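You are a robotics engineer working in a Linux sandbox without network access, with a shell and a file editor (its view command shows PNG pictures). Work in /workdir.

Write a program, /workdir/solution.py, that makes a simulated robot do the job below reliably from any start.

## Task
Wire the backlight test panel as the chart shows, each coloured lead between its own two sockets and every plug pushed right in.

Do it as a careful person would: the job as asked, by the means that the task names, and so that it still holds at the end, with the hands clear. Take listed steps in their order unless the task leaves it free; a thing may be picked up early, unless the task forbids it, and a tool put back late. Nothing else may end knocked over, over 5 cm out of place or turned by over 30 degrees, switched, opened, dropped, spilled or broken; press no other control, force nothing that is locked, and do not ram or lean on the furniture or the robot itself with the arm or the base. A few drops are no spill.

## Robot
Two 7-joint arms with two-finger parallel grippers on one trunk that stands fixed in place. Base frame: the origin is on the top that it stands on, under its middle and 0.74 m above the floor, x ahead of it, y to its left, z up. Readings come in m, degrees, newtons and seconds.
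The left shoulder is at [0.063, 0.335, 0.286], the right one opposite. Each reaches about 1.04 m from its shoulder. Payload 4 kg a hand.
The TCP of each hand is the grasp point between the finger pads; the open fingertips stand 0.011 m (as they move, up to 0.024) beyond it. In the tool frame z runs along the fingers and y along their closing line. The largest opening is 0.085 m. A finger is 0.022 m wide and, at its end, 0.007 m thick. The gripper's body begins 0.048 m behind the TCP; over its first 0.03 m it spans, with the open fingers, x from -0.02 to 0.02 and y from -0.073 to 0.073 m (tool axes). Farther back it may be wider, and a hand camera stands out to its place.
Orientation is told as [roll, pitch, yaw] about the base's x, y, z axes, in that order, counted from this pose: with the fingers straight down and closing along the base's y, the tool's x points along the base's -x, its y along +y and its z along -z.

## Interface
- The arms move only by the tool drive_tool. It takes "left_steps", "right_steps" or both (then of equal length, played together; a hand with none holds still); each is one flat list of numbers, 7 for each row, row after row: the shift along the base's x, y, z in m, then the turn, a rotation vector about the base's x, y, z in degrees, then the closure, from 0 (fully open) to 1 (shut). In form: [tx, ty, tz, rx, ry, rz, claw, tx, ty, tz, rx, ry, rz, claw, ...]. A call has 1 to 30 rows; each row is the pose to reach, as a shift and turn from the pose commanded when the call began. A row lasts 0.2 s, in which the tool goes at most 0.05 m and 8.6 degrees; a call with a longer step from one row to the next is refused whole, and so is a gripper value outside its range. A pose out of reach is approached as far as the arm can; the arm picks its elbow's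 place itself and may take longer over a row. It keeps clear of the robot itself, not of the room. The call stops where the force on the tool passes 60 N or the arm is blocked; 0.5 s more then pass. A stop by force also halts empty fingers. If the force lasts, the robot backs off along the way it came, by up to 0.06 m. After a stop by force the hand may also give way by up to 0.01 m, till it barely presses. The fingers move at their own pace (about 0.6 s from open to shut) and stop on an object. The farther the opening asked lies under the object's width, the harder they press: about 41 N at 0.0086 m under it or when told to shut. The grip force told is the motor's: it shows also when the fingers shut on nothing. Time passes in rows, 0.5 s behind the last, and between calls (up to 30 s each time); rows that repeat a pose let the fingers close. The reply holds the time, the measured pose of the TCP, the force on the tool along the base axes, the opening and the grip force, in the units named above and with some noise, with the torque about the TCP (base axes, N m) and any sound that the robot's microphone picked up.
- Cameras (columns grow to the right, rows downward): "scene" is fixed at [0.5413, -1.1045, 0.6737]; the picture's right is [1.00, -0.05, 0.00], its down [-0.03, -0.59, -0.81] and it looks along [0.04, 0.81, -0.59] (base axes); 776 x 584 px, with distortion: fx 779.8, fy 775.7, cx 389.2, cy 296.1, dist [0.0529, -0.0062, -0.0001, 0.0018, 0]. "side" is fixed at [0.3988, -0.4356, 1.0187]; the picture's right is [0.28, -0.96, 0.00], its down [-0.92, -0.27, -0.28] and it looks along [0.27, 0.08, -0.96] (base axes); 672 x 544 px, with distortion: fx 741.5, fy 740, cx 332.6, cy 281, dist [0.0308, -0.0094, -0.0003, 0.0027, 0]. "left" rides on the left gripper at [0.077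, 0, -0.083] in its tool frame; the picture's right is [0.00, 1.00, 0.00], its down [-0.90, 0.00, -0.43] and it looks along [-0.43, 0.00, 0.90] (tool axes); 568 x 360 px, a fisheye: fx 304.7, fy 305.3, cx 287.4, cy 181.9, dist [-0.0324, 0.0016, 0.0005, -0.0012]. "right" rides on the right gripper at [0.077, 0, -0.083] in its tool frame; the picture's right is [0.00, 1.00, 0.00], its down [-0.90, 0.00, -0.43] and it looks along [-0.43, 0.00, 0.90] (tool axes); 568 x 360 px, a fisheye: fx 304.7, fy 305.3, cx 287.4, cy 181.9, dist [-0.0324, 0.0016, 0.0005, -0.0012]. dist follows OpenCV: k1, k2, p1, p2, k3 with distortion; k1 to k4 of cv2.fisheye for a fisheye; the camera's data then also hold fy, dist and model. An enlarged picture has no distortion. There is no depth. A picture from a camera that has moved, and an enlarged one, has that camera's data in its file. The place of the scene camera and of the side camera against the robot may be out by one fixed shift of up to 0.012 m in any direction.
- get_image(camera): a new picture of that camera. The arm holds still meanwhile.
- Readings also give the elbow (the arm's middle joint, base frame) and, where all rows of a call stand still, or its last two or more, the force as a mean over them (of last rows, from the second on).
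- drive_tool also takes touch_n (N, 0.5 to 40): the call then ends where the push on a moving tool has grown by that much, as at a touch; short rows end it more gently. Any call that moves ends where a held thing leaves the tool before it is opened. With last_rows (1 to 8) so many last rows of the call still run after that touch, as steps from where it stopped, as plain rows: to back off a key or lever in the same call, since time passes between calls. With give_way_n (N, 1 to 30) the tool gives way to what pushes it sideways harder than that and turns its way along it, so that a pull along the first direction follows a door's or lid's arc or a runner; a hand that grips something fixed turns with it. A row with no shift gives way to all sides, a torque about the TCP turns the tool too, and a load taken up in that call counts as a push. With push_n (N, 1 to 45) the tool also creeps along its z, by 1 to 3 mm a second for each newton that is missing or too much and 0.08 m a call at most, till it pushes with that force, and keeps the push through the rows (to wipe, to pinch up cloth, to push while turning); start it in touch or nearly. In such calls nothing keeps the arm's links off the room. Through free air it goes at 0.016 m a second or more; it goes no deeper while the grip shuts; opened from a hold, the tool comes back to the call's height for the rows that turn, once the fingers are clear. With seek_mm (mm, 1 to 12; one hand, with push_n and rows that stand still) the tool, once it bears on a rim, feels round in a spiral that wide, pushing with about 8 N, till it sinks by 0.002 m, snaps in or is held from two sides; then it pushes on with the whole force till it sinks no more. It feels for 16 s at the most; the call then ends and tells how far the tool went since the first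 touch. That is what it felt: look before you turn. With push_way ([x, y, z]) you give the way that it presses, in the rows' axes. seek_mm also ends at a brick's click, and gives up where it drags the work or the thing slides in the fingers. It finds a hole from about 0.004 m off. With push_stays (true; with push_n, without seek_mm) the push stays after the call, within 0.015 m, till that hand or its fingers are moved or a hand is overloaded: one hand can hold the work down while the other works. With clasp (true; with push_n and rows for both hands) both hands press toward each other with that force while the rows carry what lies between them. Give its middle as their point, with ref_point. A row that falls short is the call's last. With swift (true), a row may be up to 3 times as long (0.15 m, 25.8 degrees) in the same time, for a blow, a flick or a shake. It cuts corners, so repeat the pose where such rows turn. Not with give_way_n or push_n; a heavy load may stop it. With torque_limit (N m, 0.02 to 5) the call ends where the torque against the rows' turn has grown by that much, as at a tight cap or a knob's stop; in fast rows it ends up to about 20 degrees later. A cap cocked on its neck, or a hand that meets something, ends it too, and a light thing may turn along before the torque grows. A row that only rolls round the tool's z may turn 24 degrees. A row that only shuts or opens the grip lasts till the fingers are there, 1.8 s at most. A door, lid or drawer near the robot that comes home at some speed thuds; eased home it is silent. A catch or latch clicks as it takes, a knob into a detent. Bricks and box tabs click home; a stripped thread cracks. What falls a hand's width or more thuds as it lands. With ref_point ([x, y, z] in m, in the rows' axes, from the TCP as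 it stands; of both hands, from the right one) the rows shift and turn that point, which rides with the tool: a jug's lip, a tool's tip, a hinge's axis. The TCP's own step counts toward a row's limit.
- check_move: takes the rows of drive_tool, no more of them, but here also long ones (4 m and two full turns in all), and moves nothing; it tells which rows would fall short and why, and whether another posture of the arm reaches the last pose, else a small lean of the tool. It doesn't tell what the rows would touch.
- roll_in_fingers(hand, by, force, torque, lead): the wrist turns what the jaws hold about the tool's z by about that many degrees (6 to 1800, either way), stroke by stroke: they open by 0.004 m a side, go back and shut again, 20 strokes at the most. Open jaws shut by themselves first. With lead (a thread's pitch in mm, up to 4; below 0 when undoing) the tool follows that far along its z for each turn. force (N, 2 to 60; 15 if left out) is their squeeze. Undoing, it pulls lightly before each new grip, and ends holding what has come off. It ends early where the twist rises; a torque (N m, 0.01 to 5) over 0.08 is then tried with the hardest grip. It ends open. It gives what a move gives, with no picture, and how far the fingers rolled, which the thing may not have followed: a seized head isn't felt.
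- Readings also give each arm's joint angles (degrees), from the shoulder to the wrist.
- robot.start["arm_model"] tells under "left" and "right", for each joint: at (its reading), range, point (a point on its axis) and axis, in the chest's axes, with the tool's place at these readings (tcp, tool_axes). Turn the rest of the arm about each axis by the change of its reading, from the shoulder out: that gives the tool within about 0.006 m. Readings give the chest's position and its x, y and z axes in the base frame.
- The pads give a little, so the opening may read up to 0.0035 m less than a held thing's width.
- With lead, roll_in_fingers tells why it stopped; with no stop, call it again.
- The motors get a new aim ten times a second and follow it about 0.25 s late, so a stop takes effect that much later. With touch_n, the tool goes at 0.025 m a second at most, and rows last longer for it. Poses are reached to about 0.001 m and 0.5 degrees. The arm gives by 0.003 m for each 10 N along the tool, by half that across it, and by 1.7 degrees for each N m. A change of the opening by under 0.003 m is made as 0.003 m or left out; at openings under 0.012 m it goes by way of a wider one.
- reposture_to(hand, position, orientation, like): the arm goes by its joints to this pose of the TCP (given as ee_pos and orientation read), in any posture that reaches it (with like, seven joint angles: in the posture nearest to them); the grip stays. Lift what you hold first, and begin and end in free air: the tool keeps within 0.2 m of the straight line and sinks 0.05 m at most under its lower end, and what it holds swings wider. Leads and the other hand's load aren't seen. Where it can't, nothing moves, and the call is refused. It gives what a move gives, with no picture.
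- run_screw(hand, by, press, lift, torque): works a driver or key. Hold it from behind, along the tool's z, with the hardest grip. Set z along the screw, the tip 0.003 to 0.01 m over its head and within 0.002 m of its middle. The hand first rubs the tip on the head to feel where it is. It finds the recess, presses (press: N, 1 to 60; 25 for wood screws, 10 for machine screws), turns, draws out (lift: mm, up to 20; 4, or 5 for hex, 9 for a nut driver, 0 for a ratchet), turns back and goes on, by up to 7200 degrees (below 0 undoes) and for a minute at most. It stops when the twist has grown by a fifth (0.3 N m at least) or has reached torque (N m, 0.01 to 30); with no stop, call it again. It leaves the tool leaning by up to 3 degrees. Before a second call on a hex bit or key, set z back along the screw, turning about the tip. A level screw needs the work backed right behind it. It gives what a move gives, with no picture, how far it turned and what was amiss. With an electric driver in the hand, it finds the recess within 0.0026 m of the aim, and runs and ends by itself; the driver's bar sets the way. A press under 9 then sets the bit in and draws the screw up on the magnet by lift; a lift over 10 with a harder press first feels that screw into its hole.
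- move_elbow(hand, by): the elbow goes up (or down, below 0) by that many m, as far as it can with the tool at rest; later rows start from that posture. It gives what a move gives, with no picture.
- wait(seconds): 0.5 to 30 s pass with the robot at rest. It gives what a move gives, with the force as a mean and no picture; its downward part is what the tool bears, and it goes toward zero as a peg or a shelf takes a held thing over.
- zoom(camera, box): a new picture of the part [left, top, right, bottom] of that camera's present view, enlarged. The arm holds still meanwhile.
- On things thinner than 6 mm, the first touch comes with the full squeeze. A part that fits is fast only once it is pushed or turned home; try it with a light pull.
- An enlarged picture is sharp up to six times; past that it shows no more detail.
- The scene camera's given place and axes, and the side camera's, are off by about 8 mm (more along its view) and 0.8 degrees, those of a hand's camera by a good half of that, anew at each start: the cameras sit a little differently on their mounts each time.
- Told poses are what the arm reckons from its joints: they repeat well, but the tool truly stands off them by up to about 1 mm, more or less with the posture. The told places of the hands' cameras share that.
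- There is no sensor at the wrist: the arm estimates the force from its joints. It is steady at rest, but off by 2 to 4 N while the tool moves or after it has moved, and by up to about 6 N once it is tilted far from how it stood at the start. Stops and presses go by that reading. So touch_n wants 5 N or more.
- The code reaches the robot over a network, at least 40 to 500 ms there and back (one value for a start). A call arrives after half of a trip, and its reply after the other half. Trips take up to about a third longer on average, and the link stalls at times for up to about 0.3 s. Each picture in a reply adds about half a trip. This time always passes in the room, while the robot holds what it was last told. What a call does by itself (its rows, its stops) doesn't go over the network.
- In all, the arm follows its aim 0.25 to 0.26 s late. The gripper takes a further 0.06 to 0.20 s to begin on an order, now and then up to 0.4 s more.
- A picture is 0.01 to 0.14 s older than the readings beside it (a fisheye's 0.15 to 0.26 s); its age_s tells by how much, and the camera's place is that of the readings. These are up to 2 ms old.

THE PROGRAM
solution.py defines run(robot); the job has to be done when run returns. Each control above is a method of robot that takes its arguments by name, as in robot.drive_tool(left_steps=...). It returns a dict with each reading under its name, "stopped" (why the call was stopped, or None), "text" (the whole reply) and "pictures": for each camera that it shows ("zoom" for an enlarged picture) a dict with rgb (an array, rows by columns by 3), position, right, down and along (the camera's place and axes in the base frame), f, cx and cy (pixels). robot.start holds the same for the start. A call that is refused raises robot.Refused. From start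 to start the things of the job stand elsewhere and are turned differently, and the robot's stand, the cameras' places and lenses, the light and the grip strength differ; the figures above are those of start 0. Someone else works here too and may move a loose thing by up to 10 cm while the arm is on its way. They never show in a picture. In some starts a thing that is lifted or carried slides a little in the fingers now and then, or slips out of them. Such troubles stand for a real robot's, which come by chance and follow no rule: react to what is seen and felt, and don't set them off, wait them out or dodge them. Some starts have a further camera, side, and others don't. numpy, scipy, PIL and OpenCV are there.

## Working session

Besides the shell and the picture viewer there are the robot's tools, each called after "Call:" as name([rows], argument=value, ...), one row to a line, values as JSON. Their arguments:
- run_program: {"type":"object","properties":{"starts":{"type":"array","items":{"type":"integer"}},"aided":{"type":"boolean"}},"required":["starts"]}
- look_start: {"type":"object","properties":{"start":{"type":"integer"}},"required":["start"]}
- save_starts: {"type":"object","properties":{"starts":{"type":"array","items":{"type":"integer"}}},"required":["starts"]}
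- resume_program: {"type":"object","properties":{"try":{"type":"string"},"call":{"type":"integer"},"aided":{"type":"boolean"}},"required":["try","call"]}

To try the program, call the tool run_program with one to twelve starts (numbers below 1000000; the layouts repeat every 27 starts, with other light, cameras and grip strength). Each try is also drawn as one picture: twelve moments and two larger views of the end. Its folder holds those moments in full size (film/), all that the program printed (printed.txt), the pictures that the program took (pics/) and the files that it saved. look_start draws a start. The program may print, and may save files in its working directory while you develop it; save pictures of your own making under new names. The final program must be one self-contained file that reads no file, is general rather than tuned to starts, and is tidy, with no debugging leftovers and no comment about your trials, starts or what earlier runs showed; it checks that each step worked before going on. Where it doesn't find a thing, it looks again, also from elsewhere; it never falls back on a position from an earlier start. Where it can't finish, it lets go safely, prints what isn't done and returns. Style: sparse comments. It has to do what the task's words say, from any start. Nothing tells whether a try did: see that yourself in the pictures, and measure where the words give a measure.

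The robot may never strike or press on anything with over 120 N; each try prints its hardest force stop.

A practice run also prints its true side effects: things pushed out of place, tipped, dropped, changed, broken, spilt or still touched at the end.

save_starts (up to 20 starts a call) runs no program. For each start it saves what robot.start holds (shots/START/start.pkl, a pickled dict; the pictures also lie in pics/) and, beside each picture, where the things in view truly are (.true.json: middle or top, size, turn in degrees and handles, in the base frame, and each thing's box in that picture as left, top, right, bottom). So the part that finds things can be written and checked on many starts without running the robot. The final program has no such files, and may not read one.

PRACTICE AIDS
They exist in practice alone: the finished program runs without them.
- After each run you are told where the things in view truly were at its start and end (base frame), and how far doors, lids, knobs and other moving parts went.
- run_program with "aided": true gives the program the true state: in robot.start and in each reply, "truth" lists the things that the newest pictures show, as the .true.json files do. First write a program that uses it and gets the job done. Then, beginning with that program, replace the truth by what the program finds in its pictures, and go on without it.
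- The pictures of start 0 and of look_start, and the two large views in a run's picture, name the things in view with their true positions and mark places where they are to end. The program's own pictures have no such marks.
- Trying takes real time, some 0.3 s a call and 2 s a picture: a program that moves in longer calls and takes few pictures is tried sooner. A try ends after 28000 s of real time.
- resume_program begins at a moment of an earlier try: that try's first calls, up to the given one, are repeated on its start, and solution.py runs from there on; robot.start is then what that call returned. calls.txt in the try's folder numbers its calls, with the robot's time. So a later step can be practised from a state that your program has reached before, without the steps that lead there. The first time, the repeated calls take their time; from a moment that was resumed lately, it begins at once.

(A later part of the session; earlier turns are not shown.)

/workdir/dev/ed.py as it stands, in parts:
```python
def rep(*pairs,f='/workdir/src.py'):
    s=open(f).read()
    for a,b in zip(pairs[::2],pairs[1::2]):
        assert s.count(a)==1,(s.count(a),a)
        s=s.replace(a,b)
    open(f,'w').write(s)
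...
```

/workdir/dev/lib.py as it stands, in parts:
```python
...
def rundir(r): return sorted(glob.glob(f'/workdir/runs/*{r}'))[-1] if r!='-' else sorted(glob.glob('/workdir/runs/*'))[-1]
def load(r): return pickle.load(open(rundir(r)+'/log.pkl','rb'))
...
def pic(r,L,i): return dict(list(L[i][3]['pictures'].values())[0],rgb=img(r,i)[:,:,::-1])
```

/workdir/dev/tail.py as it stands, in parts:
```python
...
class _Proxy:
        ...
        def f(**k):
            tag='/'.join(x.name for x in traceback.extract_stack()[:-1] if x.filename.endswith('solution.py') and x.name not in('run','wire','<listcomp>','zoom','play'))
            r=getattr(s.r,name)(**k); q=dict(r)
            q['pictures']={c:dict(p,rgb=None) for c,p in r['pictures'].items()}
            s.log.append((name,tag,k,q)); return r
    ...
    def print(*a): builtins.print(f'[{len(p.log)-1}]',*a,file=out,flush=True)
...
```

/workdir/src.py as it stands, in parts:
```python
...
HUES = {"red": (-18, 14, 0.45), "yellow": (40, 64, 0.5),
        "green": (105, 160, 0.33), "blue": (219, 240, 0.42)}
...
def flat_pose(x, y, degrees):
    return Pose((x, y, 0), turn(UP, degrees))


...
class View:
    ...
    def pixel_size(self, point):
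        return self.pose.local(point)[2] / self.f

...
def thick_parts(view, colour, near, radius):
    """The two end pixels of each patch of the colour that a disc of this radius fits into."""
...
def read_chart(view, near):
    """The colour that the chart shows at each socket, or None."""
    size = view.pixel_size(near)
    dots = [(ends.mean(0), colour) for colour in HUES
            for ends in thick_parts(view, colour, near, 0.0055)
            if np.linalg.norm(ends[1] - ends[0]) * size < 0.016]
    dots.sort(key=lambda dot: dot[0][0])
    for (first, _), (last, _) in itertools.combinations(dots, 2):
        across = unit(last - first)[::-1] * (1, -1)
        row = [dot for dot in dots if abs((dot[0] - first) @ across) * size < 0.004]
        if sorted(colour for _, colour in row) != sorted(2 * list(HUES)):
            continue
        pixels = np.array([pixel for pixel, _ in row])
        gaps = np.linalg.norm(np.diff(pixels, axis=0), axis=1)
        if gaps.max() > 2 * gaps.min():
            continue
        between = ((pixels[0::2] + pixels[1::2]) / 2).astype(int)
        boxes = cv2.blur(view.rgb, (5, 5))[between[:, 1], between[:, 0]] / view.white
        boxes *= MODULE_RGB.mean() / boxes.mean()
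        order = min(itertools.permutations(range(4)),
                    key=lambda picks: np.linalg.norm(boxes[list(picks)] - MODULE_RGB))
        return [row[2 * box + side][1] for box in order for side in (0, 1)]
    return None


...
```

```bash
cd /workdir && cat -n src.py | sed -n 451,900p
```

```text
   451	# ---------------------------------------------------------------- arms
   452	
   453	class Arm:
   454	    """One arm. Rows count from the pose last commanded, so that pose is kept as the aim."""
   455	
   456	    def __init__(self, robot, hand):
   457	        self.robot, self.hand, self.reply = robot, hand, robot.start
   458	        self.aim = self.measured()
   459	        self.closure = 0.0
   460	        self.heard = ""
   461	        chest = Pose(robot.start["chest position"], np.transpose(robot.start["chest axes"]))
   462	        self.shoulder = chest(robot.start["arm_model"][hand]["point"][1])
   463	
   464	    def reading(self, name):
   465	        return np.array(self.reply[f"{self.hand}_{name}"])
   466	
   467	    def measured(self):
   468	        turned = Rotation.from_euler("xyz", self.reading("orientation"), degrees=True)
   469	        return Pose(self.reading("ee_pos"), turned.as_matrix() @ FINGERS_DOWN)
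   470	
   471	    def spans(self, pose):
   472	        stretch = np.linalg.norm(pose(-UP * WRIST_BACK) - self.shoulder)
   473	        return WRIST_REACH[0] < stretch < WRIST_REACH[1]
   474	
   475	    def rows(self, poses):
   476	        flat, last = [], np.zeros(3)
   477	        for pose in poses:
   478	            turned = Rotation.from_matrix(pose.R @ self.aim.R.T).as_rotvec(degrees=True)
   479	            if np.linalg.norm(turned - last) > 180:
   480	                turned -= 360 * unit(turned + 1e-9)
   481	            flat += [*(pose.p - self.aim.p), *turned, self.closure]
   482	            last = turned
   483	        return {f"{self.hand}_steps": [float(value) for value in flat]}
   484	
   485	    def play(self, poses, **options):
   486	        """Runs the poses as rows; tells whether all of them ran."""
   487	        self.heard = ""
   488	        for first in range(0, len(poses), 18):
   489	            part = poses[first:first + 18]
   490	            self.reply = self.robot.drive_tool(**self.rows(part), **options)
   491	            self.heard += str(self.reply.get("heard", ""))
   492	            if self.reply["stopped"] or "out of reach" in self.reply["text"]:
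   493	                self.aim = self.measured()
   494	                return False
   495	            self.aim = part[-1]
   496	        return True
   497	
   498	    def route(self, goals):
   499	        """For each leg, whether to roll the long way round; None if the arm can't get there."""
   500	        legs = list(zip([self.aim] + goals, goals))
   501	        turning = [np.trace(a.R.T @ b.R) < 2.95 for a, b in legs]
   502	        choices = itertools.product(*[(False, True) if turns else (False,) for turns in turning])
   503	        for ways in sorted(choices, key=lambda ways: ways[::-1]):
   504	            poses = [pose for leg, way in zip(legs, ways) for pose in steps(*leg, 0.5, 35, way)]
   505	            try:
   506	                if "would fall short" not in self.robot.check_move(**self.rows(poses))["text"]:
   507	                    return ways
   508	            except self.robot.Refused:
   509	                pass
   510	        return None
   511	
   512	    def line(self, goal, step=0.03, long_way=False, **options):
   513	        return self.play(steps(self.aim, goal, step, 7.5, long_way) + [goal], **options)
   514	
   515	    def move(self, goal, step=0.04, then=()):
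   516	        """Goes to the goal through free air, in a posture from which the later poses are reached."""
   517	        ways = self.route([goal, *then])
   518	        if ways is None:
   519	            raise Setback("the arm does not reach there")
   520	        if not self.line(goal, step, ways[0]):
   521	            raise Setback(f"a move ended early: {self.reply['stopped']}")
   522	
   523	    def set_opening(self, opening):
   524	        """The fingers go to this opening with the next move."""
   525	        self.closure = 1 - opening / FULL_OPENING
   526	
   527	    def grip(self, opening):
   528	        self.set_opening(opening)
   529	        self.play([self.aim] * 3)
   530	
   531	    def holds_plug(self):
   532	        return self.closure == 1 and 0.009 < self.reading("opening") < 0.0185
   533	
   534	
   535	# ---------------------------------------------------------------- the job
   536	
   537	class Job:
   538	    def __init__(self, robot):
   539	        self.robot = robot
   540	        self.arm, self.helper = Arm(robot, "right"), Arm(robot, "left")
   541	        self.lens = View(robot.start["pictures"]["right"])
   542	        self.mount = self.arm.aim.inverse() @ self.lens.told
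   543	        self.mount_error, self.white = np.zeros(6), np.ones(3)
   544	        self.panel = self.wiring = None
   545	        self.seated = set()
   546	        self.failures = []
   547	
   548	    def socket(self, index, above=0.0, before=0.0):
   549	        return self.panel((SOCKET_X[index], -before, PANEL_TOP + above))
   550	
   551	    def open_sockets(self, colour=None):
   552	        return [k for k in range(8)
   553	                if k not in self.seated and (colour is None or self.wiring[k] == colour)]
   554	
   555	    # ---- looking
   556	
   557	    def viewpoint(self, eye, target, spin=0):
   558	        """The tool's pose that puts its camera at the eye, as steep as the field of view allows."""
   559	        down = turn(UP, spin) @ -self.panel.y
   560	
   561	        def camera(along):
   562	            return Pose(eye, axes(along, np.cross(down, along)))
   563	
   564	        straight = camera(target - eye)
   565	        steep = straight.R.T @ (0.2 * down - UP)
   566	        aside = np.clip(steep / steep[2], (-0.3, 0, 1), (0.3, 0.3, 1))
   567	        return camera(straight.R @ aside) @ self.mount.inverse()
   568	
   569	    def zoom(self, target, half):
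   570	        local = (self.arm.aim @ self.mount).nudged(self.mount_error).local(target)
   571	        pixels = self.lens.image_of(local + half * np.array([X, -X, Y, -Y]))
   572	        corners = np.clip([pixels.min(0), pixels.max(0)], 0, self.lens.rgb.shape[1::-1])
   573	        reply = self.robot.zoom(camera="right", box=[int(round(v)) for v in corners.ravel()])
   574	        return View(reply["pictures"]["zoom"], self.mount_error, self.white)
   575	
   576	    def look(self, eye, target, half, spin=0):
   577	        self.arm.move(self.viewpoint(eye, target, spin))
   578	        return self.zoom(target, half)
   579	
   580	    def panel_candidates(self):
   581	        def ranked(pictures):
   582	            found = [find_panel(View(picture)) for picture in pictures.values()]
   583	            return [pose for score, pose in sorted(found, key=lambda f: -f[0]) if score > 0.68]
   584	
   585	        yield from ranked(self.robot.start["pictures"])
   586	        for bearing in (0, 35, -35):
   587	            place = self.arm.shoulder * (1, 1, 0) + turn(UP, bearing) @ (0.5, 0, 0.42)
   588	            self.arm.move(Pose(place, turn(UP, bearing + 60) @ FINGERS_DOWN))
   589	            for camera in ("right", "scene"):
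   590	                yield from ranked(self.robot.get_image(camera=camera)["pictures"])
   591	
   592	    def measure_panel(self):
   593	        looks = [((0.0, -0.18, 0.33), 0.1, -170), ((-0.05, -0.24, 0.24), -0.1, -160),
   594	                 ((0.17, -0.1, 0.29), 0.1, -90), ((-0.12, -0.08, 0.28), -0.1, -20),
   595	                 ((-0.1, -0.1, 0.3), 0.0, 50)]
   596	        for self.panel in self.panel_candidates():
   597	            sightings, views = [], []
   598	            try:
   599	                for eye, x, spin in looks:
   600	                    views.append(self.look(self.panel(eye), self.panel((x, 0, PANEL_TOP)), 0.115, spin))
   601	                    if len(views) == 1:
   602	                        whole = View(self.robot.get_image(camera="right")["pictures"]["right"])
   603	                        self.panel = find_panel(whole)[1]
   604	                    sightings += socket_sightings(views[-1:], self.panel, range(8), 0.018)
   605	            except Setback:
   606	                continue
   607	            if len(sightings) < 10:
   608	                continue
   609	            error, self.panel, misfit = calibrate(self.panel, sightings)
   610	            if misfit < 0.5:
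   611	                table = self.panel(lattice((-0.18, -0.08, 0), (-0.02, -0.045, 0), 0.002)[:, :, 0])
   612	                grey = np.median(views[1].sample(table), axis=(0, 1))
   613	                self.mount_error, self.white = error, grey / grey[1]
   614	                return
   615	        raise Setback("the panel was not found")
   616	
   617	    def study_chart(self):
   618	        readings = []
   619	        for x, before in ((0, 0.1), (0.04, 0.13), (-0.08, 0.12), (0.12, 0.12), (0, 0.17)):
   620	            target = self.panel((x, 0.2, 0.15))
   621	            wiring = read_chart(self.look(self.panel((x, -before, 0.42)), target, 0.27), target)
   622	            if wiring and wiring in readings:
   623	                self.wiring = wiring
   624	                return
   625	            readings.append(wiring)
   626	        raise Setback("the chart could not be read")
   627	
   628	    def overlook(self, x=0.0, y=-0.11):
   629	        return self.viewpoint(self.panel((x, y, 0.45)), self.panel((x, y - 0.1, 0)))
   630	
   631	    def survey(self, x=0.0, y=-0.11):
   632	        """Pictures of the table before the panel; the panel's pose is brought up to date."""
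   633	        self.arm.set_opening(FULL_OPENING)
   634	        self.arm.move(self.overlook(x, y))
   635	        views = [self.zoom(self.panel((x + side, y - 0.02, 0)), 0.2) for side in (-0.17, 0.17)]
   636	        empty = self.open_sockets()
   637	        sightings = socket_sightings(views, self.panel, empty, 0.005)
   638	        if 2 * len({k for _, k, _ in sightings}) <= len(empty):
   639	            score, pose = find_panel(self.zoom(self.panel((0, -0.04, 0)), 0.3))
   640	            if score > 0.6:
   641	                self.panel = pose
   642	                sightings = socket_sightings(views, self.panel, empty, 0.01)
   643	        if sightings:
   644	            self.panel = fit_panel(self.panel, sightings)
   645	        return views
   646	
   647	    def loose_plugs(self, views, colour):
   648	        def is_loose(plug):
   649	            x, y, _ = self.panel.local(middle_of(plug))
   650	            eye = views[0].pose.p
   651	            sight = unit(middle_of(plug) - eye)
   652	            return abs(x) < 0.45 and y < 0.13 and all(
   653	                np.linalg.norm(np.cross(self.socket(k, BODY / 2) - eye, sight)) > 0.014
   654	                for k in range(8) if k in self.seated or colour == "red" and k % 2 == 0)
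   655	
   656	        plugs = filter(is_loose, spot_plugs(views, colour, self.panel((0, -0.13, 0))))
   657	        return list(plugs)[:len(self.open_sockets(colour))]
   658	
   659	    def pieces(self, views, colour):
   660	        """The separate stretches in which a lead shows on the table, as points of the panel's frame."""
   661	        area = lattice((-0.36, -0.32, 0.003), (0.33, 0.06, 0.003), 0.001)[:, :, 0]
   662	        seen = sum(view.sample(self.panel(area), view.mask(colour)) for view in views) > 0
   663	        labels, count = ndimage.label(seen & (gap_to_box(area, BOARD) > -0.003), np.ones((3, 3)))
   664	        stretches = [area[labels == label] for label in range(1, count + 1)]
   665	        return [points for points in stretches if len(points) > 60]
   666	
   667	    def look_closely(self, colour, rough):
   668	        """The plug's full pose and the clutter beside it, from two views across its length."""
   669	        target = middle_of(rough)
   670	        across = unit(np.cross(rough.z, UP))
   671	        eyes = [target + 0.25 * unit(UP + lean * turn(UP, bearing) @ X)
   672	                for lean in (0.15, 0.45, 0.7) for bearing in range(0, 360, 20)]
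   673	        eyes = [eye for eye in eyes if self.panel.local(eye)[1] < 0.03
   674	                and self.arm.spans(self.viewpoint(eye, target))]
   675	        if len(eyes) < 2:
   676	            raise Setback(f"a {colour} plug is out of reach")
   677	        first = min(eyes, key=lambda eye: np.linalg.norm(eye - target - 0.22 * UP - 0.1 * across))
   678	        second = min(eyes, key=lambda eye: np.linalg.norm(eye - target - 0.22 * UP + 0.1 * across)
   679	                     + 2 * max(0, 0.15 - np.linalg.norm(eye - first)))
   680	        views = [self.look(eye, target + 0.01 * UP, 0.06) for eye in (first, second)]
   681	        plug = locate_plug(views, colour, target)
   682	        if plug is None:
   683	            raise Setback(f"a {colour} plug is not where it was seen")
   684	        return plug, clutter_near(views, colour, plug)
   685	
   686	    # ---- planning
   687	
   688	    def choose(self):
   689	        """The next plug and its socket: begun leads first, then leads that lie on top."""
   690	        for place in ((0.0, -0.11), (-0.1, -0.18), (0.08, -0.18), (0.0, -0.05)):
   691	            views = self.survey(*place)
   692	            options = []
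   693	            for colour in {self.wiring[k] for k in self.open_sockets()}:
   694	                plugs, sockets = self.loose_plugs(views, colour), self.open_sockets(colour)
   695	                covered = len(self.pieces(views, colour)) - 1 if len(sockets) == 2 else -3
   696	                for plug, k in itertools.product(plugs, sockets):
   697	                    cost = covered + self.awkwardness(plug, k, plugs) + len(sockets) - len(plugs)
   698	                    cost += 1.5 * sum(np.linalg.norm(plug.p - p) < 0.02 for p in self.failures)
   699	                    options.append((cost, plug, k))
   700	            if options:
   701	                return min(options, key=lambda option: option[0])[1:]
   702	        raise Setback("no loose plug is in sight")
   703	
   704	    def awkwardness(self, plug, index, pair):
   705	        """Low for leads near the panel whose other plug will be left lying well."""
   706	        here = self.panel.local(middle_of(plug))[:2]
   707	        socket = np.array([SOCKET_X[index], 0])
   708	        cost = 0.5 * np.linalg.norm(here - socket)
   709	        for other in pair:
   710	            if other is not plug:
   711	                there = self.panel.local(middle_of(other))[:2]
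   712	                span = np.linalg.norm(there - socket)
   713	                left_at = socket + (there - socket) * min(1, LEAD_SPAN / span)
   714	                room = gap_to_box(np.append(left_at, BODY_HALF), BOARD)
   715	                mate = next(k for k in self.open_sockets(self.wiring[index]) if k != index)
   716	                crossed = (there[0] - here[0]) * (mate - index) < 0
   717	                cost += 0.4 * crossed + 15 * max(0, 0.05 - room) + 2 * max(0, 0.17 - span)
   718	                cost -= here[1] + there[1]
   719	        return cost
   720	
   721	    def room_for(self, points):
   722	        """The least distance from the points to the panel, its plugs and the chart's place."""
   723	        plugs = [((SOCKET_X[k] - 0.011, -0.011, 0), (SOCKET_X[k] + 0.011, 0.011, 0.09))
   724	                 for k in self.seated]
   725	        local = self.panel.local(points)
   726	        return min(gap_to_box(local, box).min() for box in [BOARD, MODULES, FITTINGS, BEHIND] + plugs)
   727	
   728	    def grips(self, plug, clutter):
   729	        """Ways to grip a loose plug, as (tool pose, opening), the best first."""
   730	        level = Pose(plug.p, axes(plug.z, UP - 0.01 * self.panel.y))
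   731	        hands = {opening: hand_points(opening) for opening in (0.028, 0.021, 0.017)}
   732	        options = []
   733	        for roll, slant in itertools.product(range(-180, 180, 10), (68, 76, 60, 52)):
   734	            rolled = level @ Pose(R=turn(UP, roll))
   735	            askew = np.arccos(min(1, max(abs(rolled.x @ plug.x), abs(rolled.x @ plug.y))))
   736	            width = 2 * BODY_HALF + 0.0055 * np.sin(askew)
   737	            for depth, opening in itertools.product((0.0045, 0.003, 0.0012), hands):
   738	                tool = rolled @ grip_pose(slant, depth)
   739	                if tool.z[2] > -0.25 or opening < width + 0.003 or not self.arm.spans(tool):
   740	                    continue
   741	                points = tool(hands[opening])
   742	                if points[:, 2].min() < 0.0008:
   743	                    continue
   744	                room = self.room_for(points)
   745	                sweep = ((-0.012, -opening / 2 - 0.008, 0), (0.012, opening / 2 + 0.008, FINGER_TIP))
   746	                near = tool.local(clutter)
   747	                caught = np.sum((gap_to_box(near, sweep) < 0) & (abs(near[:, 1]) > width / 2))
   748	                cost = (abs(slant - 68) / 16 + 2 * askew + abs(tool.y[2]) + 300 * (0.0045 - depth)
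   749	                        + 50 * (0.028 - opening) + 200 * max(0, 0.006 - room) + 0.3 * caught ** 0.5)
   750	                if room > 0.0008:
   751	                    options.append((cost, tool, opening))
   752	        return [option[1:] for option in sorted(options, key=lambda option: option[0])]
   753	
   754	    def upright(self, held, place):
   755	        """The tool's pose that stands the held plug's body on the place, the hand to the front."""
   756	        squared = Pose(held.p, axes(held.z, -UP))
   757	        return Pose(place, axes(-UP, -self.panel.y)) @ squared.inverse()
   758	
   759	    # ---- handling
   760	
   761	    def pick(self, colour, rough, index):
   762	        """Grips the plug and lifts it; gives its pose in the tool's frame."""
   763	        plug, clutter = self.look_closely(colour, rough)
   764	        options = self.grips(plug, clutter)
   765	        if not options:
   766	            raise Setback(f"there is no room to grip a {colour} plug")
   767	        tool, opening = options[0]
   768	        held = tool.inverse() @ plug
   769	        away = unit(UP - tool.z)
   770	        high = tool.shifted(0.11 * away)
   771	        self.arm.set_opening(opening)
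   772	        self.arm.move(high, then=[tool, high, self.upright(held, self.socket(index, 0.06, 0.05)),
   773	                                  self.upright(held, self.socket(index))])
   774	        self.arm.line(tool.shifted(0.03 * away))
   775	        view = self.zoom(middle_of(plug), 0.035)
   776	        again, share = fit_plug([view], colour, plug, (1, 1, 1, 3, 3, 5))
   777	        moved = middle_of(again) - middle_of(plug)
   778	        print("  pre", share, (1000 * moved).round(1), opening)  # DEV
   779	        if share < 0.5 or np.linalg.norm(moved) > 0.004:
   780	            raise Setback(f"a {colour} plug has moved")
   781	        self.arm.line(tool.shifted(moved * (1, 1, 0)), 0.008)
   782	        self.arm.grip(0)
   783	        if not self.arm.holds_plug():
   784	            raise Setback(f"the fingers missed a {colour} plug")
   785	        if not self.arm.line(high, 0.015) or not self.arm.holds_plug():
   786	            raise Setback(f"a {colour} plug was lost in lifting")
   787	        return held
   788	
   789	    def see_held(self, colour, held):
   790	        """The plug's pose in the tool's frame as a new picture shows it, and that picture."""
   791	        if not self.arm.holds_plug():
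   792	            raise Setback(f"a {colour} plug slipped out")
   793	        view = self.zoom((self.arm.aim @ held)(-UP * 0.008), 0.024)
   794	        tool = view.told @ self.mount.inverse()
   795	        squared = Pose(held.p, axes(held.z, -UP))
   796	        rolls = (0,) if self.arm.reading("opening") < 0.013 else (-30, 30)
   797	        guesses = [tool @ squared @ Pose(R=turn(UP, roll)) for roll in rolls]
   798	        plug, share = best_fit([view], colour, guesses, (2, 2, 2, 5, 5, 15))
   799	        new = tool.inverse() @ plug  # DEV
   800	        print("  held", round(share, 2), (1000 * squared.local(new.p)).round(1), Rotation.from_matrix(squared.R.T @ new.R).as_rotvec(degrees=True).round(1), self.arm.reading("opening"))  # DEV
   801	        if share < 0.5:
   802	            raise Setback(f"a {colour} plug sits badly in the fingers")
   803	        return tool.inverse() @ plug, view
   804	
   805	    def insert(self, colour, held, index):
   806	        self.arm.move(self.upright(held, self.socket(index, 0.06, 0.05)), 0.025,
   807	                      then=[self.upright(held, self.socket(index))])
   808	        held, _ = self.see_held(colour, held)
   809	        self.arm.line(self.upright(held, self.socket(index, PIN + 0.012)), 0.015)
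   810	        held, view = self.see_held(colour, held)
   811	        hole = find_socket(view, self.panel, index, 0.005)
   812	        print("  hole", None if hole is None else (1000 * self.panel.R.T @ (hole - self.socket(index))).round(1))  # DEV
   813	        if hole is None:
   814	            hole = self.socket(index)
   815	        home = self.upright(held, hole)
   816	        self.arm.line(home.shifted((PIN + 0.003) * UP), 0.005)
   817	        self.arm.line(home.shifted((PIN - 0.006) * UP), 0.002)
   818	        if self.arm.measured().p[2] - home.p[2] > PIN - 0.003:
   819	            self.arm.play([self.arm.aim] * 2, push_n=12, push_way=[0, 0, -1], seek_mm=4)
   820	        for force in (25, 35, 45):
   821	            self.arm.play([self.arm.aim] * 10, push_n=force, push_way=[0, 0, -1])
   822	            print("  push", force, (1000 * self.panel.R.T @ (self.arm.measured().p - home.p)).round(1), self.arm.reading("contact_force"), self.arm.heard, self.arm.reply["stopped"])  # DEV
   823	            if "snap" in self.arm.heard:
   824	                self.seated.add(index)
   825	                break
   826	        self.let_go()
   827	
   828	    def let_go(self):
   829	        self.arm.grip(0.026)
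   830	        print("  open", (1000 * (self.arm.measured().p - self.arm.aim.p)).round(1))  # DEV
   831	        self.arm.aim = self.arm.measured()
   832	        self.arm.line(self.arm.aim.shifted(-0.05 * self.arm.aim.z), 0.012)
   833	        print("  back", (1000 * (self.arm.measured().p - self.arm.aim.p)).round(1))  # DEV
   834	        self.arm.aim = self.arm.measured()
   835	        self.arm.line(self.arm.aim.shifted(0.08 * UP - 0.03 * self.arm.aim.z))
   836	
   837	    def wire(self):
   838	        aside = self.helper.shoulder + (0.33, -0.05, 0.1)
   839	        self.helper.move(Pose(aside, turn(UP, 20) @ FINGERS_DOWN))
   840	        self.measure_panel()
   841	        self.study_chart()
   842	        print(self.wiring, self.panel.p, heading(self.panel), self.mount_error, self.white)  # DEV
   843	        for _ in range(11):
   844	            if not self.open_sockets():
   845	                break
   846	            rough, index = self.choose()
   847	            colour = self.wiring[index]
   848	            print(colour, index, self.panel.local(rough.p).round(3), "panel", self.panel.p.round(4), round(heading(self.panel), 1))  # DEV
   849	            try:
   850	                self.insert(colour, self.pick(colour, rough, index), index)
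   851	            except Setback as setback:
   852	                print(setback)
   853	                self.failures.append(rough.p)
   854	                self.let_go()
   855	        self.survey()
   856	
   857	
   858	def run(robot):
   859	    Job(robot).wire()
```

```bash
cd /workdir && for f in dev/lib.py dev/show.py dev/calls.py dev/ed.py dev/tail.py dev/mk.sh dev/mont.py dev/summ.py; do echo "== $f"; cat $f; done; ls runs; ls runs/009_start0 runs/009_start0/pics; cat runs/009_start0/out.txt
```

```text
== dev/lib.py
import sys,pickle,glob,cv2,numpy as np; sys.path[:0]=['/workdir','/workdir/dev']
from mont import mont
np.set_printoptions(suppress=True,precision=4,linewidth=200)
def rundir(r): return sorted(glob.glob(f'/workdir/runs/*{r}'))[-1] if r!='-' else sorted(glob.glob('/workdir/runs/*'))[-1]
def load(r): return pickle.load(open(rundir(r)+'/log.pkl','rb'))
def img(r,i): return cv2.imread(glob.glob(rundir(r)+f'/pics/{i:03d}_*.png')[0])
def pic(r,L,i): return dict(list(L[i][3]['pictures'].values())[0],rgb=img(r,i)[:,:,::-1])
== dev/show.py
# show.py run cols W tag-or-index...
from lib import *
r=sys.argv[1]; L=load(r); tags=sys.argv[4:]
S=[(i,t) for i,(n,t,k,q) in enumerate(L) if i and q['pictures'] and any(x==str(i) or (not x.isdigit() and x in t) for x in tags)]
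mont([img(r,i) for i,t in S],'/workdir/out/a.jpg',int(sys.argv[2]),int(sys.argv[3]),[f'{i} {t.split("/")[-1]}' for i,t in S])
== dev/calls.py
from lib import *
L=load(sys.argv[1])
for i in range(int(sys.argv[2]),min(len(L),int(sys.argv[3])+1)):
    n,t,k,q=L[i]; h='left' if 'left_steps' in k else 'right'
    x=[l[:150] for l in q['text'].split('\n') if not l.startswith(('left_','chest','t:','right_','taken')) and 'joints allow' not in l and 'of its own' not in l]
    print(i,n[:5],t[-30:],len(k.get(h+'_steps',[]))//7 or '',*([np.round(q[h+'_ee_pos'],3),np.round(q[h+'_joint angles']).astype(int),np.round(q[h+'_contact_force']).astype(int),q[h+'_opening']] if h+'_ee_pos' in q else []),*x)
== dev/ed.py
def rep(*pairs,f='/workdir/src.py'):
    s=open(f).read()
    for a,b in zip(pairs[::2],pairs[1::2]):
        assert s.count(a)==1,(s.count(a),a)
        s=s.replace(a,b)
    open(f,'w').write(s)
def fn(name,new,f='/workdir/src.py'):
    "replace whole def by name"
    import ast
    s=open(f).read(); L=s.split('\n'); N=[n for n in ast.walk(ast.parse(s)) if isinstance(n,(ast.FunctionDef,ast.ClassDef)) and n.name==name]
    assert len(N)==1,(name,len(N)); n=N[0]
    L[n.lineno-1:n.end_lineno]=new.strip('\n').split('\n') if new.strip() else []; open(f,'w').write('\n'.join(L))
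== dev/tail.py


import pickle, sys, traceback
_run = run
class _Proxy:
    def __init__(s, r): s.r=r; s.start=r.start; s.Refused=r.Refused; s.log=[('start','',{},r.start)]
    def __getattr__(s, name):
        def f(**k):
            tag='/'.join(x.name for x in traceback.extract_stack()[:-1] if x.filename.endswith('solution.py') and x.name not in('run','wire','<listcomp>','zoom','play'))
            r=getattr(s.r,name)(**k); q=dict(r)
            q['pictures']={c:dict(p,rgb=None) for c,p in r['pictures'].items()}
            s.log.append((name,tag,k,q)); return r
        return f
def run(robot):
    global print
    p=_Proxy(robot); out=open('out.txt','w'); import builtins
    np.set_printoptions(suppress=True,precision=4,linewidth=200)
    def print(*a): builtins.print(f'[{len(p.log)-1}]',*a,file=out,flush=True)
    try: _run(p)
    except Exception: print(traceback.format_exc()); builtins.print('EXC')
    finally:
        p.log[0]=('start','',{},dict(robot.start,pictures={c:dict(q,rgb=None) for c,q in robot.start['pictures'].items()})); pickle.dump(p.log,open('log.pkl','wb'))
== dev/mk.sh
cd /workdir; cat src.py $1 dev/tail.py > solution.py; python3 -c "import solution"
== dev/mont.py
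import sys,cv2,numpy as np
def mont(ims,out,cols=3,W=568,labels=None):
    t=[]
    for i,im in enumerate(ims):
        s=W/max(im.shape[:2]); im=cv2.resize(im,None,fx=s,fy=s,interpolation=cv2.INTER_AREA if s<1 else cv2.INTER_LINEAR); t.append(im)
    H=max(i.shape[0] for i in t); o=np.zeros((H*((len(t)+cols-1)//cols),W*min(cols,len(t)),3),np.uint8)
    for i,im in enumerate(t):
        y,x=i//cols*H,i%cols*W; o[y:y+im.shape[0],x:x+im.shape[1]]=im
        if labels: cv2.putText(o,str(labels[i]),(x+3,y+14),0,0.5,(0,255,255),1)
    cv2.imwrite(out,o)
if __name__=='__main__':
    fs=sys.argv[4:]; mont([cv2.imread(f) for f in fs],sys.argv[1],int(sys.argv[2]),int(sys.argv[3]),[f.split('/')[-1] for f in fs])
== dev/summ.py
import pickle,json,numpy as np,cv2,os,glob
def truth(s):
    T={}
    for f in glob.glob(f'shots/{s}/pics/*.true.json'):
        for t in json.load(open(f))['things']:
            T[(t['name'],tuple(t['centre']))]=t
    return list(T.values())
if __name__=='__main__':
  for s in range(27):
    d=pickle.load(open(f'shots/{s}/start.pkl','rb'))
    T=truth(s)
    p=[(t['centre'],t['size'],t['yaw']) for t in T if 'panel' in t['name']]; c=[(t['centre'],t['size'],t['yaw']) for t in T if 'chart' in t['name']]
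    pl=[t for t in T if 'plug' in t['name']]
    print(s,len(d['pictures']),'panel',p,'chart',c,len(pl))
    print('    L',d['left_ee_pos'],'R',d['right_ee_pos'],'chest',d['chest position'][2],'scene',d['pictures']['scene']['position'],d['pictures']['left']['f'])
  for k in range(3):
    ims=[]
    for s in range(k*9,k*9+9):
        d=pickle.load(open(f'shots/{s}/start.pkl','rb'))
        im=cv2.resize(d['pictures']['scene']['rgb'][:,:,::-1],(660,496),interpolation=cv2.INTER_AREA)
        cv2.putText(im,str(s),(5,25),0,0.9,(0,255,255),2); ims.append(im)
    cv2.imwrite(f'out/m{k}.jpg',np.vstack([np.hstack(ims[i*3:i*3+3]) for i in range(3)]))
003_start0
004_start0
005_start0
006_start0
007_start24
007_start7
008_start0
009_start0
runs/009_start0:
calls.txt
film
film.png
log.pkl
out.txt
pics
printed.txt
solution.py

runs/009_start0/pics:
000_left.json
000_left.png
000_right.json
000_right.png
000_scene.json
000_scene.png
000_side.json
000_side.png
006_zoom.json
006_zoom.png
007_right.json
007_right.png
010_zoom.json
010_zoom.png
014_zoom.json
014_zoom.png
017_zoom.json
017_zoom.png
021_zoom.json
021_zoom.png
024_zoom.json
024_zoom.png
028_zoom.json
028_zoom.png
031_zoom.json
031_zoom.png
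034_zoom.json
034_zoom.png
038_zoom.json
038_zoom.png
[33] Traceback (most recent call last):
  File "solution.py", line 878, in run
    try: _run(p)
         ~~~~^^^
  File "solution.py", line 859, in run
    Job(robot).wire()
    ~~~~~~~~~~~~~~~^^
  File "solution.py", line 841, in wire
    self.study_chart()
    ~~~~~~~~~~~~~~~~^^
  File "solution.py", line 626, in study_chart
    raise Setback("the chart could not be read")
<run_path>.Setback: the chart could not be read
```

```bash
cd /workdir/dev && python3 - <<'E'
s=open('lib.py').read()
s=s.replace('''def img(r,i): return cv2.imread(glob.glob(rundir(r)+f'/pics/{i:03d}_*.png')[0])''','''import functools
@functools.lru_cache(None)
def _files(r):
    F=sorted(f for f in glob.glob(rundir(r)+'/pics/*.png') if not f.split('/')[-1].startswith('000_'))
    F.sort(key=lambda f:int(f.split('/')[-1].split('_')[0]))
    I=[i for i,e in enumerate(load(r)) if i and e[3]['pictures']]
    if len(I)!=len(F): print('picture count mismatch',len(I),len(F))
    return dict(zip(I,F))
def img(r,i): return cv2.imread(_files(r)[i])''')
open('lib.py','w').write(s)
E
python3 show.py - 3 568 study_chart; cat ../runs/009_start0/calls.txt | head -50
```

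```text
1 0.1 s check_move
2 2.8 s drive_tool
3 4.8 s check_move
4 7.4 s drive_tool
5 7.6 s zoom
6 7.9 s get_image
7 8.7 s check_move
8 10.3 s drive_tool
9 10.5 s zoom
10 10.8 s check_move
11 13.9 s drive_tool
12 14.1 s zoom
13 14.4 s check_move
14 17.3 s drive_tool
15 17.5 s zoom
16 17.8 s check_move
17 20.7 s drive_tool
18 20.9 s zoom
19 21.3 s check_move
20 23.9 s drive_tool
21 24.2 s zoom
22 24.5 s check_move
23 25.8 s drive_tool
24 25.9 s zoom
25 26.3 s check_move
26 27.9 s drive_tool
27 28.1 s zoom
28 28.4 s check_move
29 30.3 s drive_tool
30 30.5 s zoom
31 30.8 s check_move
32 32.5 s drive_tool
33 32.7 s zoom
```

View /workdir/out/a.jpg

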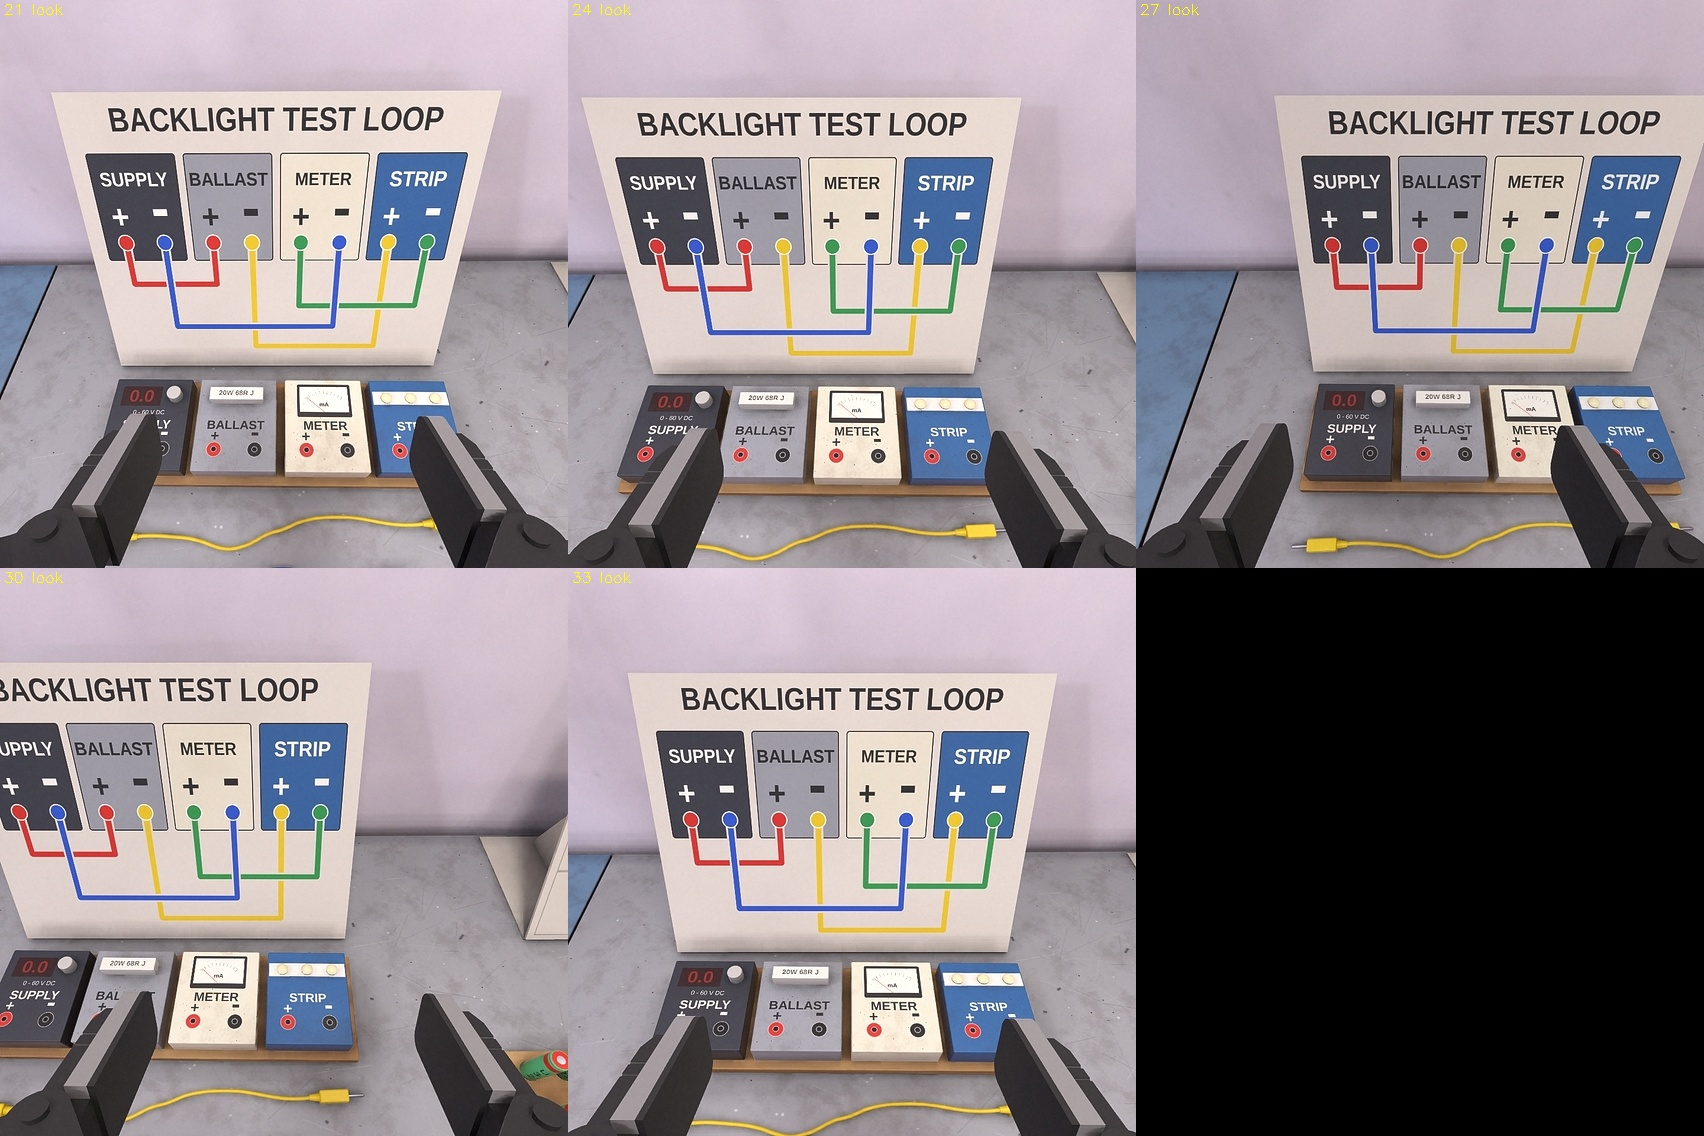

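```bash
cd /workdir/dev && cat > t10.py <<'E'
from lib import *
import src
from src import *
r='009_start0';L=load(r)
for i in (21,24,27,33):
    v=View(pic(r,L,i),white=np.array([1.03,1,1.04]))
    near=flat_pose(0.7043,-0.3221,-46.4-0)((0,0.2,0.15))
    print(i,v.pixel_size(near),near,v.data.keys())
    for c in HUES:
        print(c,[(e.mean(0).round(),np.linalg.norm(e[1]-e[0]).round(1)) for e in thick_parts(v,c,near,0.0055)])
    print(read_chart(v,near))
E
python3 t10.py
```

```text
21 0.0011088985086787448 [ 0.8491 -0.1842  0.15  ] dict_keys(['position', 'right', 'down', 'along', 'f', 'cx', 'cy', 'age_s', 'rgb'])
red []
yellow []
green []
blue []
None
24 0.001105783667091883 [ 0.8491 -0.1842  0.15  ] dict_keys(['position', 'right', 'down', 'along', 'f', 'cx', 'cy', 'age_s', 'rgb'])
red []
yellow [(array([410., 531.]), np.float64(23.0))]
green []
blue []
None
27 0.0011072172222692097 [ 0.8491 -0.1842  0.15  ] dict_keys(['position', 'right', 'down', 'along', 'f', 'cx', 'cy', 'age_s', 'rgb'])
red []
yellow [(array([187., 544.]), np.float64(23.1))]
green []
blue []
None
33 0.0011022032036342388 [ 0.8491 -0.1842  0.15  ] dict_keys(['position', 'right', 'down', 'along', 'f', 'cx', 'cy', 'age_s', 'rgb'])
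red []
yellow []
green []
blue []
None
```

```bash
cd /workdir/dev && python3 - <<'E'
from ed import *
rep("thick_parts(view, colour, near, 0.0055)","thick_parts(view, colour, near, 0.0038)")
E
sed -i 's/near,0.0055/near,0.0038/' t10.py; python3 t10.py
```

```text
21 0.0011088985086787448 [ 0.8491 -0.1842  0.15  ] dict_keys(['position', 'right', 'down', 'along', 'f', 'cx', 'cy', 'age_s', 'rgb'])
red [(array([126., 243.]), np.float64(5.8)), (array([213., 242.]), np.float64(5.0)), (array([135., 395.]), np.float64(2.2)), (array([213., 449.]), np.float64(4.9)), (array([306., 450.]), np.float64(5.5)), (array([399., 450.]), np.float64(5.2))]
yellow [(array([252., 242.]), np.float64(5.0)), (array([388., 242.]), np.float64(5.0)), (array([430., 523.]), np.float64(2.2))]
green [(array([300., 242.]), np.float64(4.0)), (array([426., 242.]), np.float64(5.2))]
blue [(array([164., 242.]), np.float64(5.4)), (array([339., 242.]), np.float64(5.7))]
['red', 'blue', 'red', 'yellow', 'green', 'blue', 'yellow', 'green']
24 0.001105783667091883 [ 0.8491 -0.1842  0.15  ] dict_keys(['position', 'right', 'down', 'along', 'f', 'cx', 'cy', 'age_s', 'rgb'])
red [(array([ 89., 246.]), np.float64(5.8)), (array([176., 246.]), np.float64(5.4)), (array([ 95., 401.]), np.float64(2.2)), (array([110., 402.]), np.float64(2.2)), (array([ 77., 454.]), np.float64(7.2)), (array([172., 454.]), np.float64(5.7)), (array([268., 455.]), np.float64(5.5)), (array([363., 456.]), np.float64(5.3))]
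yellow [(array([215., 246.]), np.float64(5.8)), (array([352., 246.]), np.float64(5.2)), (array([409., 531.]), np.float64(29.0))]
green [(array([264., 246.]), np.float64(4.0)), (array([390., 246.]), np.float64(5.7))]
blue [(array([127., 246.]), np.float64(5.7)), (array([303., 246.]), np.float64(4.0))]
['red', 'blue', 'red', 'yellow', 'green', 'blue', 'yellow', 'green']
27 0.0011072172222692097 [ 0.8491 -0.1842  0.15  ] dict_keys(['position', 'right', 'down', 'along', 'f', 'cx', 'cy', 'age_s', 'rgb'])
red [(array([196., 245.]), np.float64(5.7)), (array([284., 245.]), np.float64(5.7)), (array([200., 400.]), np.float64(4.1)), (array([215., 400.]), np.float64(4.1)), (array([192., 452.]), np.float64(6.4)), (array([287., 453.]), np.float64(5.5)), (array([382., 454.]), np.float64(5.8))]
yellow [(array([323., 245.]), np.float64(5.0)), (array([459., 245.]), np.float64(5.7)), (array([188., 544.]), np.float64(29.1))]
green [(array([371., 245.]), np.float64(5.3)), (array([498., 245.]), np.float64(5.7))]
blue [(array([235., 245.]), np.float64(5.7)), (array([410., 245.]), np.float64(5.7))]
['red', 'blue', 'red', 'yellow', 'green', 'blue', 'yellow', 'green']
33 0.0011022032036342388 [ 0.8491 -0.1842  0.15  ] dict_keys(['position', 'right', 'down', 'along', 'f', 'cx', 'cy', 'age_s', 'rgb'])
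red [(array([123., 251.]), np.float64(5.8)), (array([211., 251.]), np.float64(5.5)), (array([124., 408.]), np.float64(3.1)), (array([140., 408.]), np.float64(3.6)), (array([208., 461.]), np.float64(5.7)), (array([306., 461.]), np.float64(5.7)), (array([404., 462.]), np.float64(6.3))]
yellow [(array([250., 252.]), np.float64(5.0)), (array([387., 252.]), np.float64(5.4))]
green [(array([299., 252.]), np.float64(5.0)), (array([425., 251.]), np.float64(5.8))]
blue [(array([161., 251.]), np.float64(5.3)), (array([338., 252.]), np.float64(5.1))]
['red', 'blue', 'red', 'yellow', 'green', 'blue', 'yellow', 'green']
```

```bash
cd /workdir && sh dev/mk.sh
```

```text
(no output)
```

Call:
run_program(starts=[0], aided=true)

```text
start 0: the program ran to its end; ended at 395 s after 288 calls; force stops 0; side effects: none; picture: runs/010_start0/film.png
truly, at the start (base frame, m): red patch lead middle [0.633, -0.456, 0.003]; red banana plug middle [0.506, -0.33, 0.006], turned 121.0 degrees; red banana plug middle [0.759, -0.582, 0.006], turned 126.0 degrees; yellow patch lead middle [0.651, -0.374, 0.003]; yellow banana plug middle [0.521, -0.252, 0.006], turned 155.0 degrees; yellow banana plug middle [0.781, -0.496, 0.006], turned 162.0 degrees; green patch lead middle [0.516, -0.398, 0.003]; green banana plug middle [0.402, -0.261, 0.006], turned 116.0 degrees; green banana plug middle [0.63, -0.536, 0.006], turned 111.0 degrees; blue patch lead middle [0.57, -0.362, 0.003]; blue banana plug middle [0.44, -0.24, 0.006], turned 161.0 degrees; blue banana plug middle [0.7, -0.484, 0.006], turned 169.0 degrees; wiring chart middle [0.857, -0.166, 0.133], turned -46.0 degrees; backlight test panel middle [0.726, -0.301, 0.028], turned -46.0 degrees
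truly, at the end (base frame, m): red patch lead middle [0.665, -0.288, 0.074]; red banana plug middle [0.585, -0.198, 0.054], turned 44.0 degrees; red banana plug middle [0.695, -0.435, 0.012], turned 172.0 degrees; yellow patch lead middle [0.738, -0.339, 0.091]; yellow banana plug middle [0.685, -0.301, 0.054], turned 45.0 degrees; yellow banana plug middle [0.793, -0.414, 0.054], turned -134.0 degrees; green patch lead middle [0.767, -0.344, 0.1]; green banana plug middle [0.718, -0.345, 0.048], turned -11.0 degrees; green banana plug middle [0.823, -0.445, 0.054], turned -135.0 degrees; blue patch lead middle [0.707, -0.272, 0.119]; blue banana plug middle [0.615, -0.229, 0.054], turned 133.0 degrees; blue banana plug middle [0.754, -0.373, 0.054], turned -137.0 degrees; backlight test panel middle [0.726, -0.301, 0.028], turned -46.0 degrees
```

```bash
cd /workdir; cat $(ls -d runs/* | tail -1)/out.txt
```

```text
[24] ['red', 'blue', 'red', 'yellow', 'green', 'blue', 'yellow', 'green'] [ 0.7039 -0.3222  0.    ] -45.967515157764225 [-0.0024  0.0007  0.0005  0.0024 -0.0062 -0.0099] [1.0487 1.     1.0288]
[28] blue 5 [ 0.126 -0.115  0.005] panel [ 0.7049 -0.3211  0.    ] -45.8
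[38]   pre 1.0 [ 0.4 -0.8 -0.2] 0.028
[44]   held 0.92 [-1.1 -0.1  1.4] [ 1.  -0.3 -1.3] 0.012
[46]   held 0.91 [-0.   0.1  0.2] [-0.4  0.  -2. ] 0.012
[46]   hole [ 0.5 -2.8  0. ]
[49]   push 25 [-0.7  1.8 -3.2] [-3.3 -1.1 20.8] snap None
[50]   open [  0.7   1.7 -14. ]
[51]   back [ -1.2  -1.6 -14.6]
[56] blue 1 [-0.176 -0.116  0.004] panel [ 0.7052 -0.3209  0.    ] -45.9
[66]   pre 1.0 [-0.8  0.8 -0. ] 0.017
[72]   held 0.93 [-1.2  0.1  1.9] [ 0.4  3.2 -1.8] 0.012
[74]   held 0.96 [-0.3 -0.4  0.9] [ 0.8  1.1 -0.5] 0.012
[74]   hole [ 0.2 -2.5  0. ]
[77]   push 25 [-0.4  1.1 -2.3] [-4.5 -4.9 24.6] snap None
[78]   open [  0.4   1.  -12.8]
[79]   back [ -0.1  -1.3 -14. ]
[84] red 0 [-0.144 -0.148  0.003] panel [ 0.7053 -0.3215  0.    ] -45.8
[94]   pre 1.0 [-0.5  1.2  0.3] 0.028
[100]   held 0.99 [-0.5  0.2  1.6] [ 0.2  0.  -0.8] 0.012
[102]   held 0.97 [-0.  -0.2  0.3] [ 0.4  0.7 -0.6] 0.012
[102]   hole [-0.5 -1.7  0. ]
[106]   push 25 [-0.3  1.4 -2.9] [-3.7 -7.  26.5]  None
[107]   push 35 [-0.3  1.4 -3.3] [-4.7 -7.7 35.5]  None
[108]   push 45 [-0.3  2.1 -4.9] [-6.  -7.3 44.6]  None
[109]   open [ 1.4 -1.4 -7.7]
[110]   back [ -1.6   1.4 -20.6]
[115] green 7 [ 0.115 -0.204  0.003] panel [ 0.7052 -0.3212  0.    ] -45.9
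[125]   pre 1.0 [ 0.9 -1.1  0.4] 0.028
[131]   held 0.78 [-0.7  0.4  1.4] [-0.  -0.1 -0.3] 0.012
[133]   held 0.83 [ 0.  -0.3  0.3] [ 0.4  0.5 -1.1] 0.012
[133]   hole [ 0.3 -3.   0. ]
[137]   push 25 [-0.5  1.4  1.1] [-8.1 -2.4 24.7]  None
[138]   push 35 [-0.5  2.2 -5.1] [-12.7  -1.9  35.3] snap None
[139]   open [ 0.2  0.7 -7.1]
[140]   back [ -0.8   0.3 -29.5]
[145] green 4 [-0.089 -0.131  0.005] panel [ 0.7049 -0.3211  0.    ] -45.9
[155]   pre 1.0 [-0.9  0.7  0. ] 0.028
[161]   held 0.74 [-0.2  0.2  3.1] [ 0.1  0.9 -2.2] 0.012
[163]   held 0.82 [-0.7  0.   1.3] [ 0.1  0.6 -1.1] 0.012
[163]   hole [ 0.2 -2.5  0. ]
[166]   push 25 [ 0.7 -1.1 11.7] [-7.6 -4.5 25.3]  None
[167]   push 35 [ 0.7 -1.4 11.5] [-10.3  -5.5  35.4]  None
[168]   push 45 [ 0.8 -0.2 10.1] [-10.   -3.7  44.9]  None
[169]   open [ 0.4 -1.  -0.4]
[170]   back [  0.5   0.6 -28.9]
[175] green 4 [0.034 0.004 0.007] panel [ 0.7047 -0.3214  0.    ] -45.8
[181] a green plug is not where it was seen
[182]   open [-0.  -0.3 -0.1]
[183]   back [-0.3  0.3  0.1]
[188] green 4 [0.034 0.002 0.012] panel [ 0.705  -0.3209  0.    ] -45.7
[194] a green plug is not where it was seen
[195]   open [-0.5  0.2  0.3]
[196]   back [-0.5 -0.1 -0.2]
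[201] green 4 [0.035 0.003 0.01 ] panel [ 0.7052 -0.3211  0.    ] -45.9
[207] a green plug is not where it was seen
[208]   open [-0.6 -0.1  0. ]
[209]   back [-0.1  0.6  0.2]
[215] red 0 [-0.181  0.071  0.017] panel [ 0.7047 -0.3207  0.    ] -45.8
[221] a red plug is not where it was seen
[222]   open [-0.5 -0.5  0.2]
[223]   back [ 0.5  0.1 -0.2]
[228] yellow 6 [ 0.192 -0.065  0.005] panel [ 0.7055 -0.321   0.    ] -45.9
[238]   pre 1.0 [ 0.8 -0.8  0.2] 0.021
[244]   held 0.97 [-0.2  0.1  0.6] [ 0.6 -0.2 -1.4] 0.012
[246]   held 0.97 [-0.1  0.2  0.3] [-0.6  0.1 -1.4] 0.012
[246]   hole [ 0. -3.  0.]
[249]   push 25 [-0.5  1.1 -2.6] [-7.9 -0.7 24.2] snap None
[250]   open [  0.3   1.  -13.2]
[251]   back [ -0.3  -1.5 -18.6]
[257] yellow 3 [-0.127 -0.064  0.004] panel [ 0.7051 -0.321   0.    ] -45.9
[267]   pre 1.0 [-0.8  0.9  0. ] 0.021
[273]   held 0.84 [-0.5  0.3  0.2] [ 0.1 -1.6 -0.1] 0.012
[275]   held 0.77 [-0.2 -0.   0.3] [ 0.2 -3.1 -0.3] 0.012
[275]   hole [ 0.2 -2.5  0. ]
[279]   push 25 [-0.5  1.4  4.1] [-11.2  -5.9  25.8]  None
[280]   push 35 [-0.6  0.9 -5.1] [-11.3  -6.1  26.2] snap None
[281]   open [ -1.1  -1.1 -11.4]
[282]   back [  1.4   1.6 -15.3]
```

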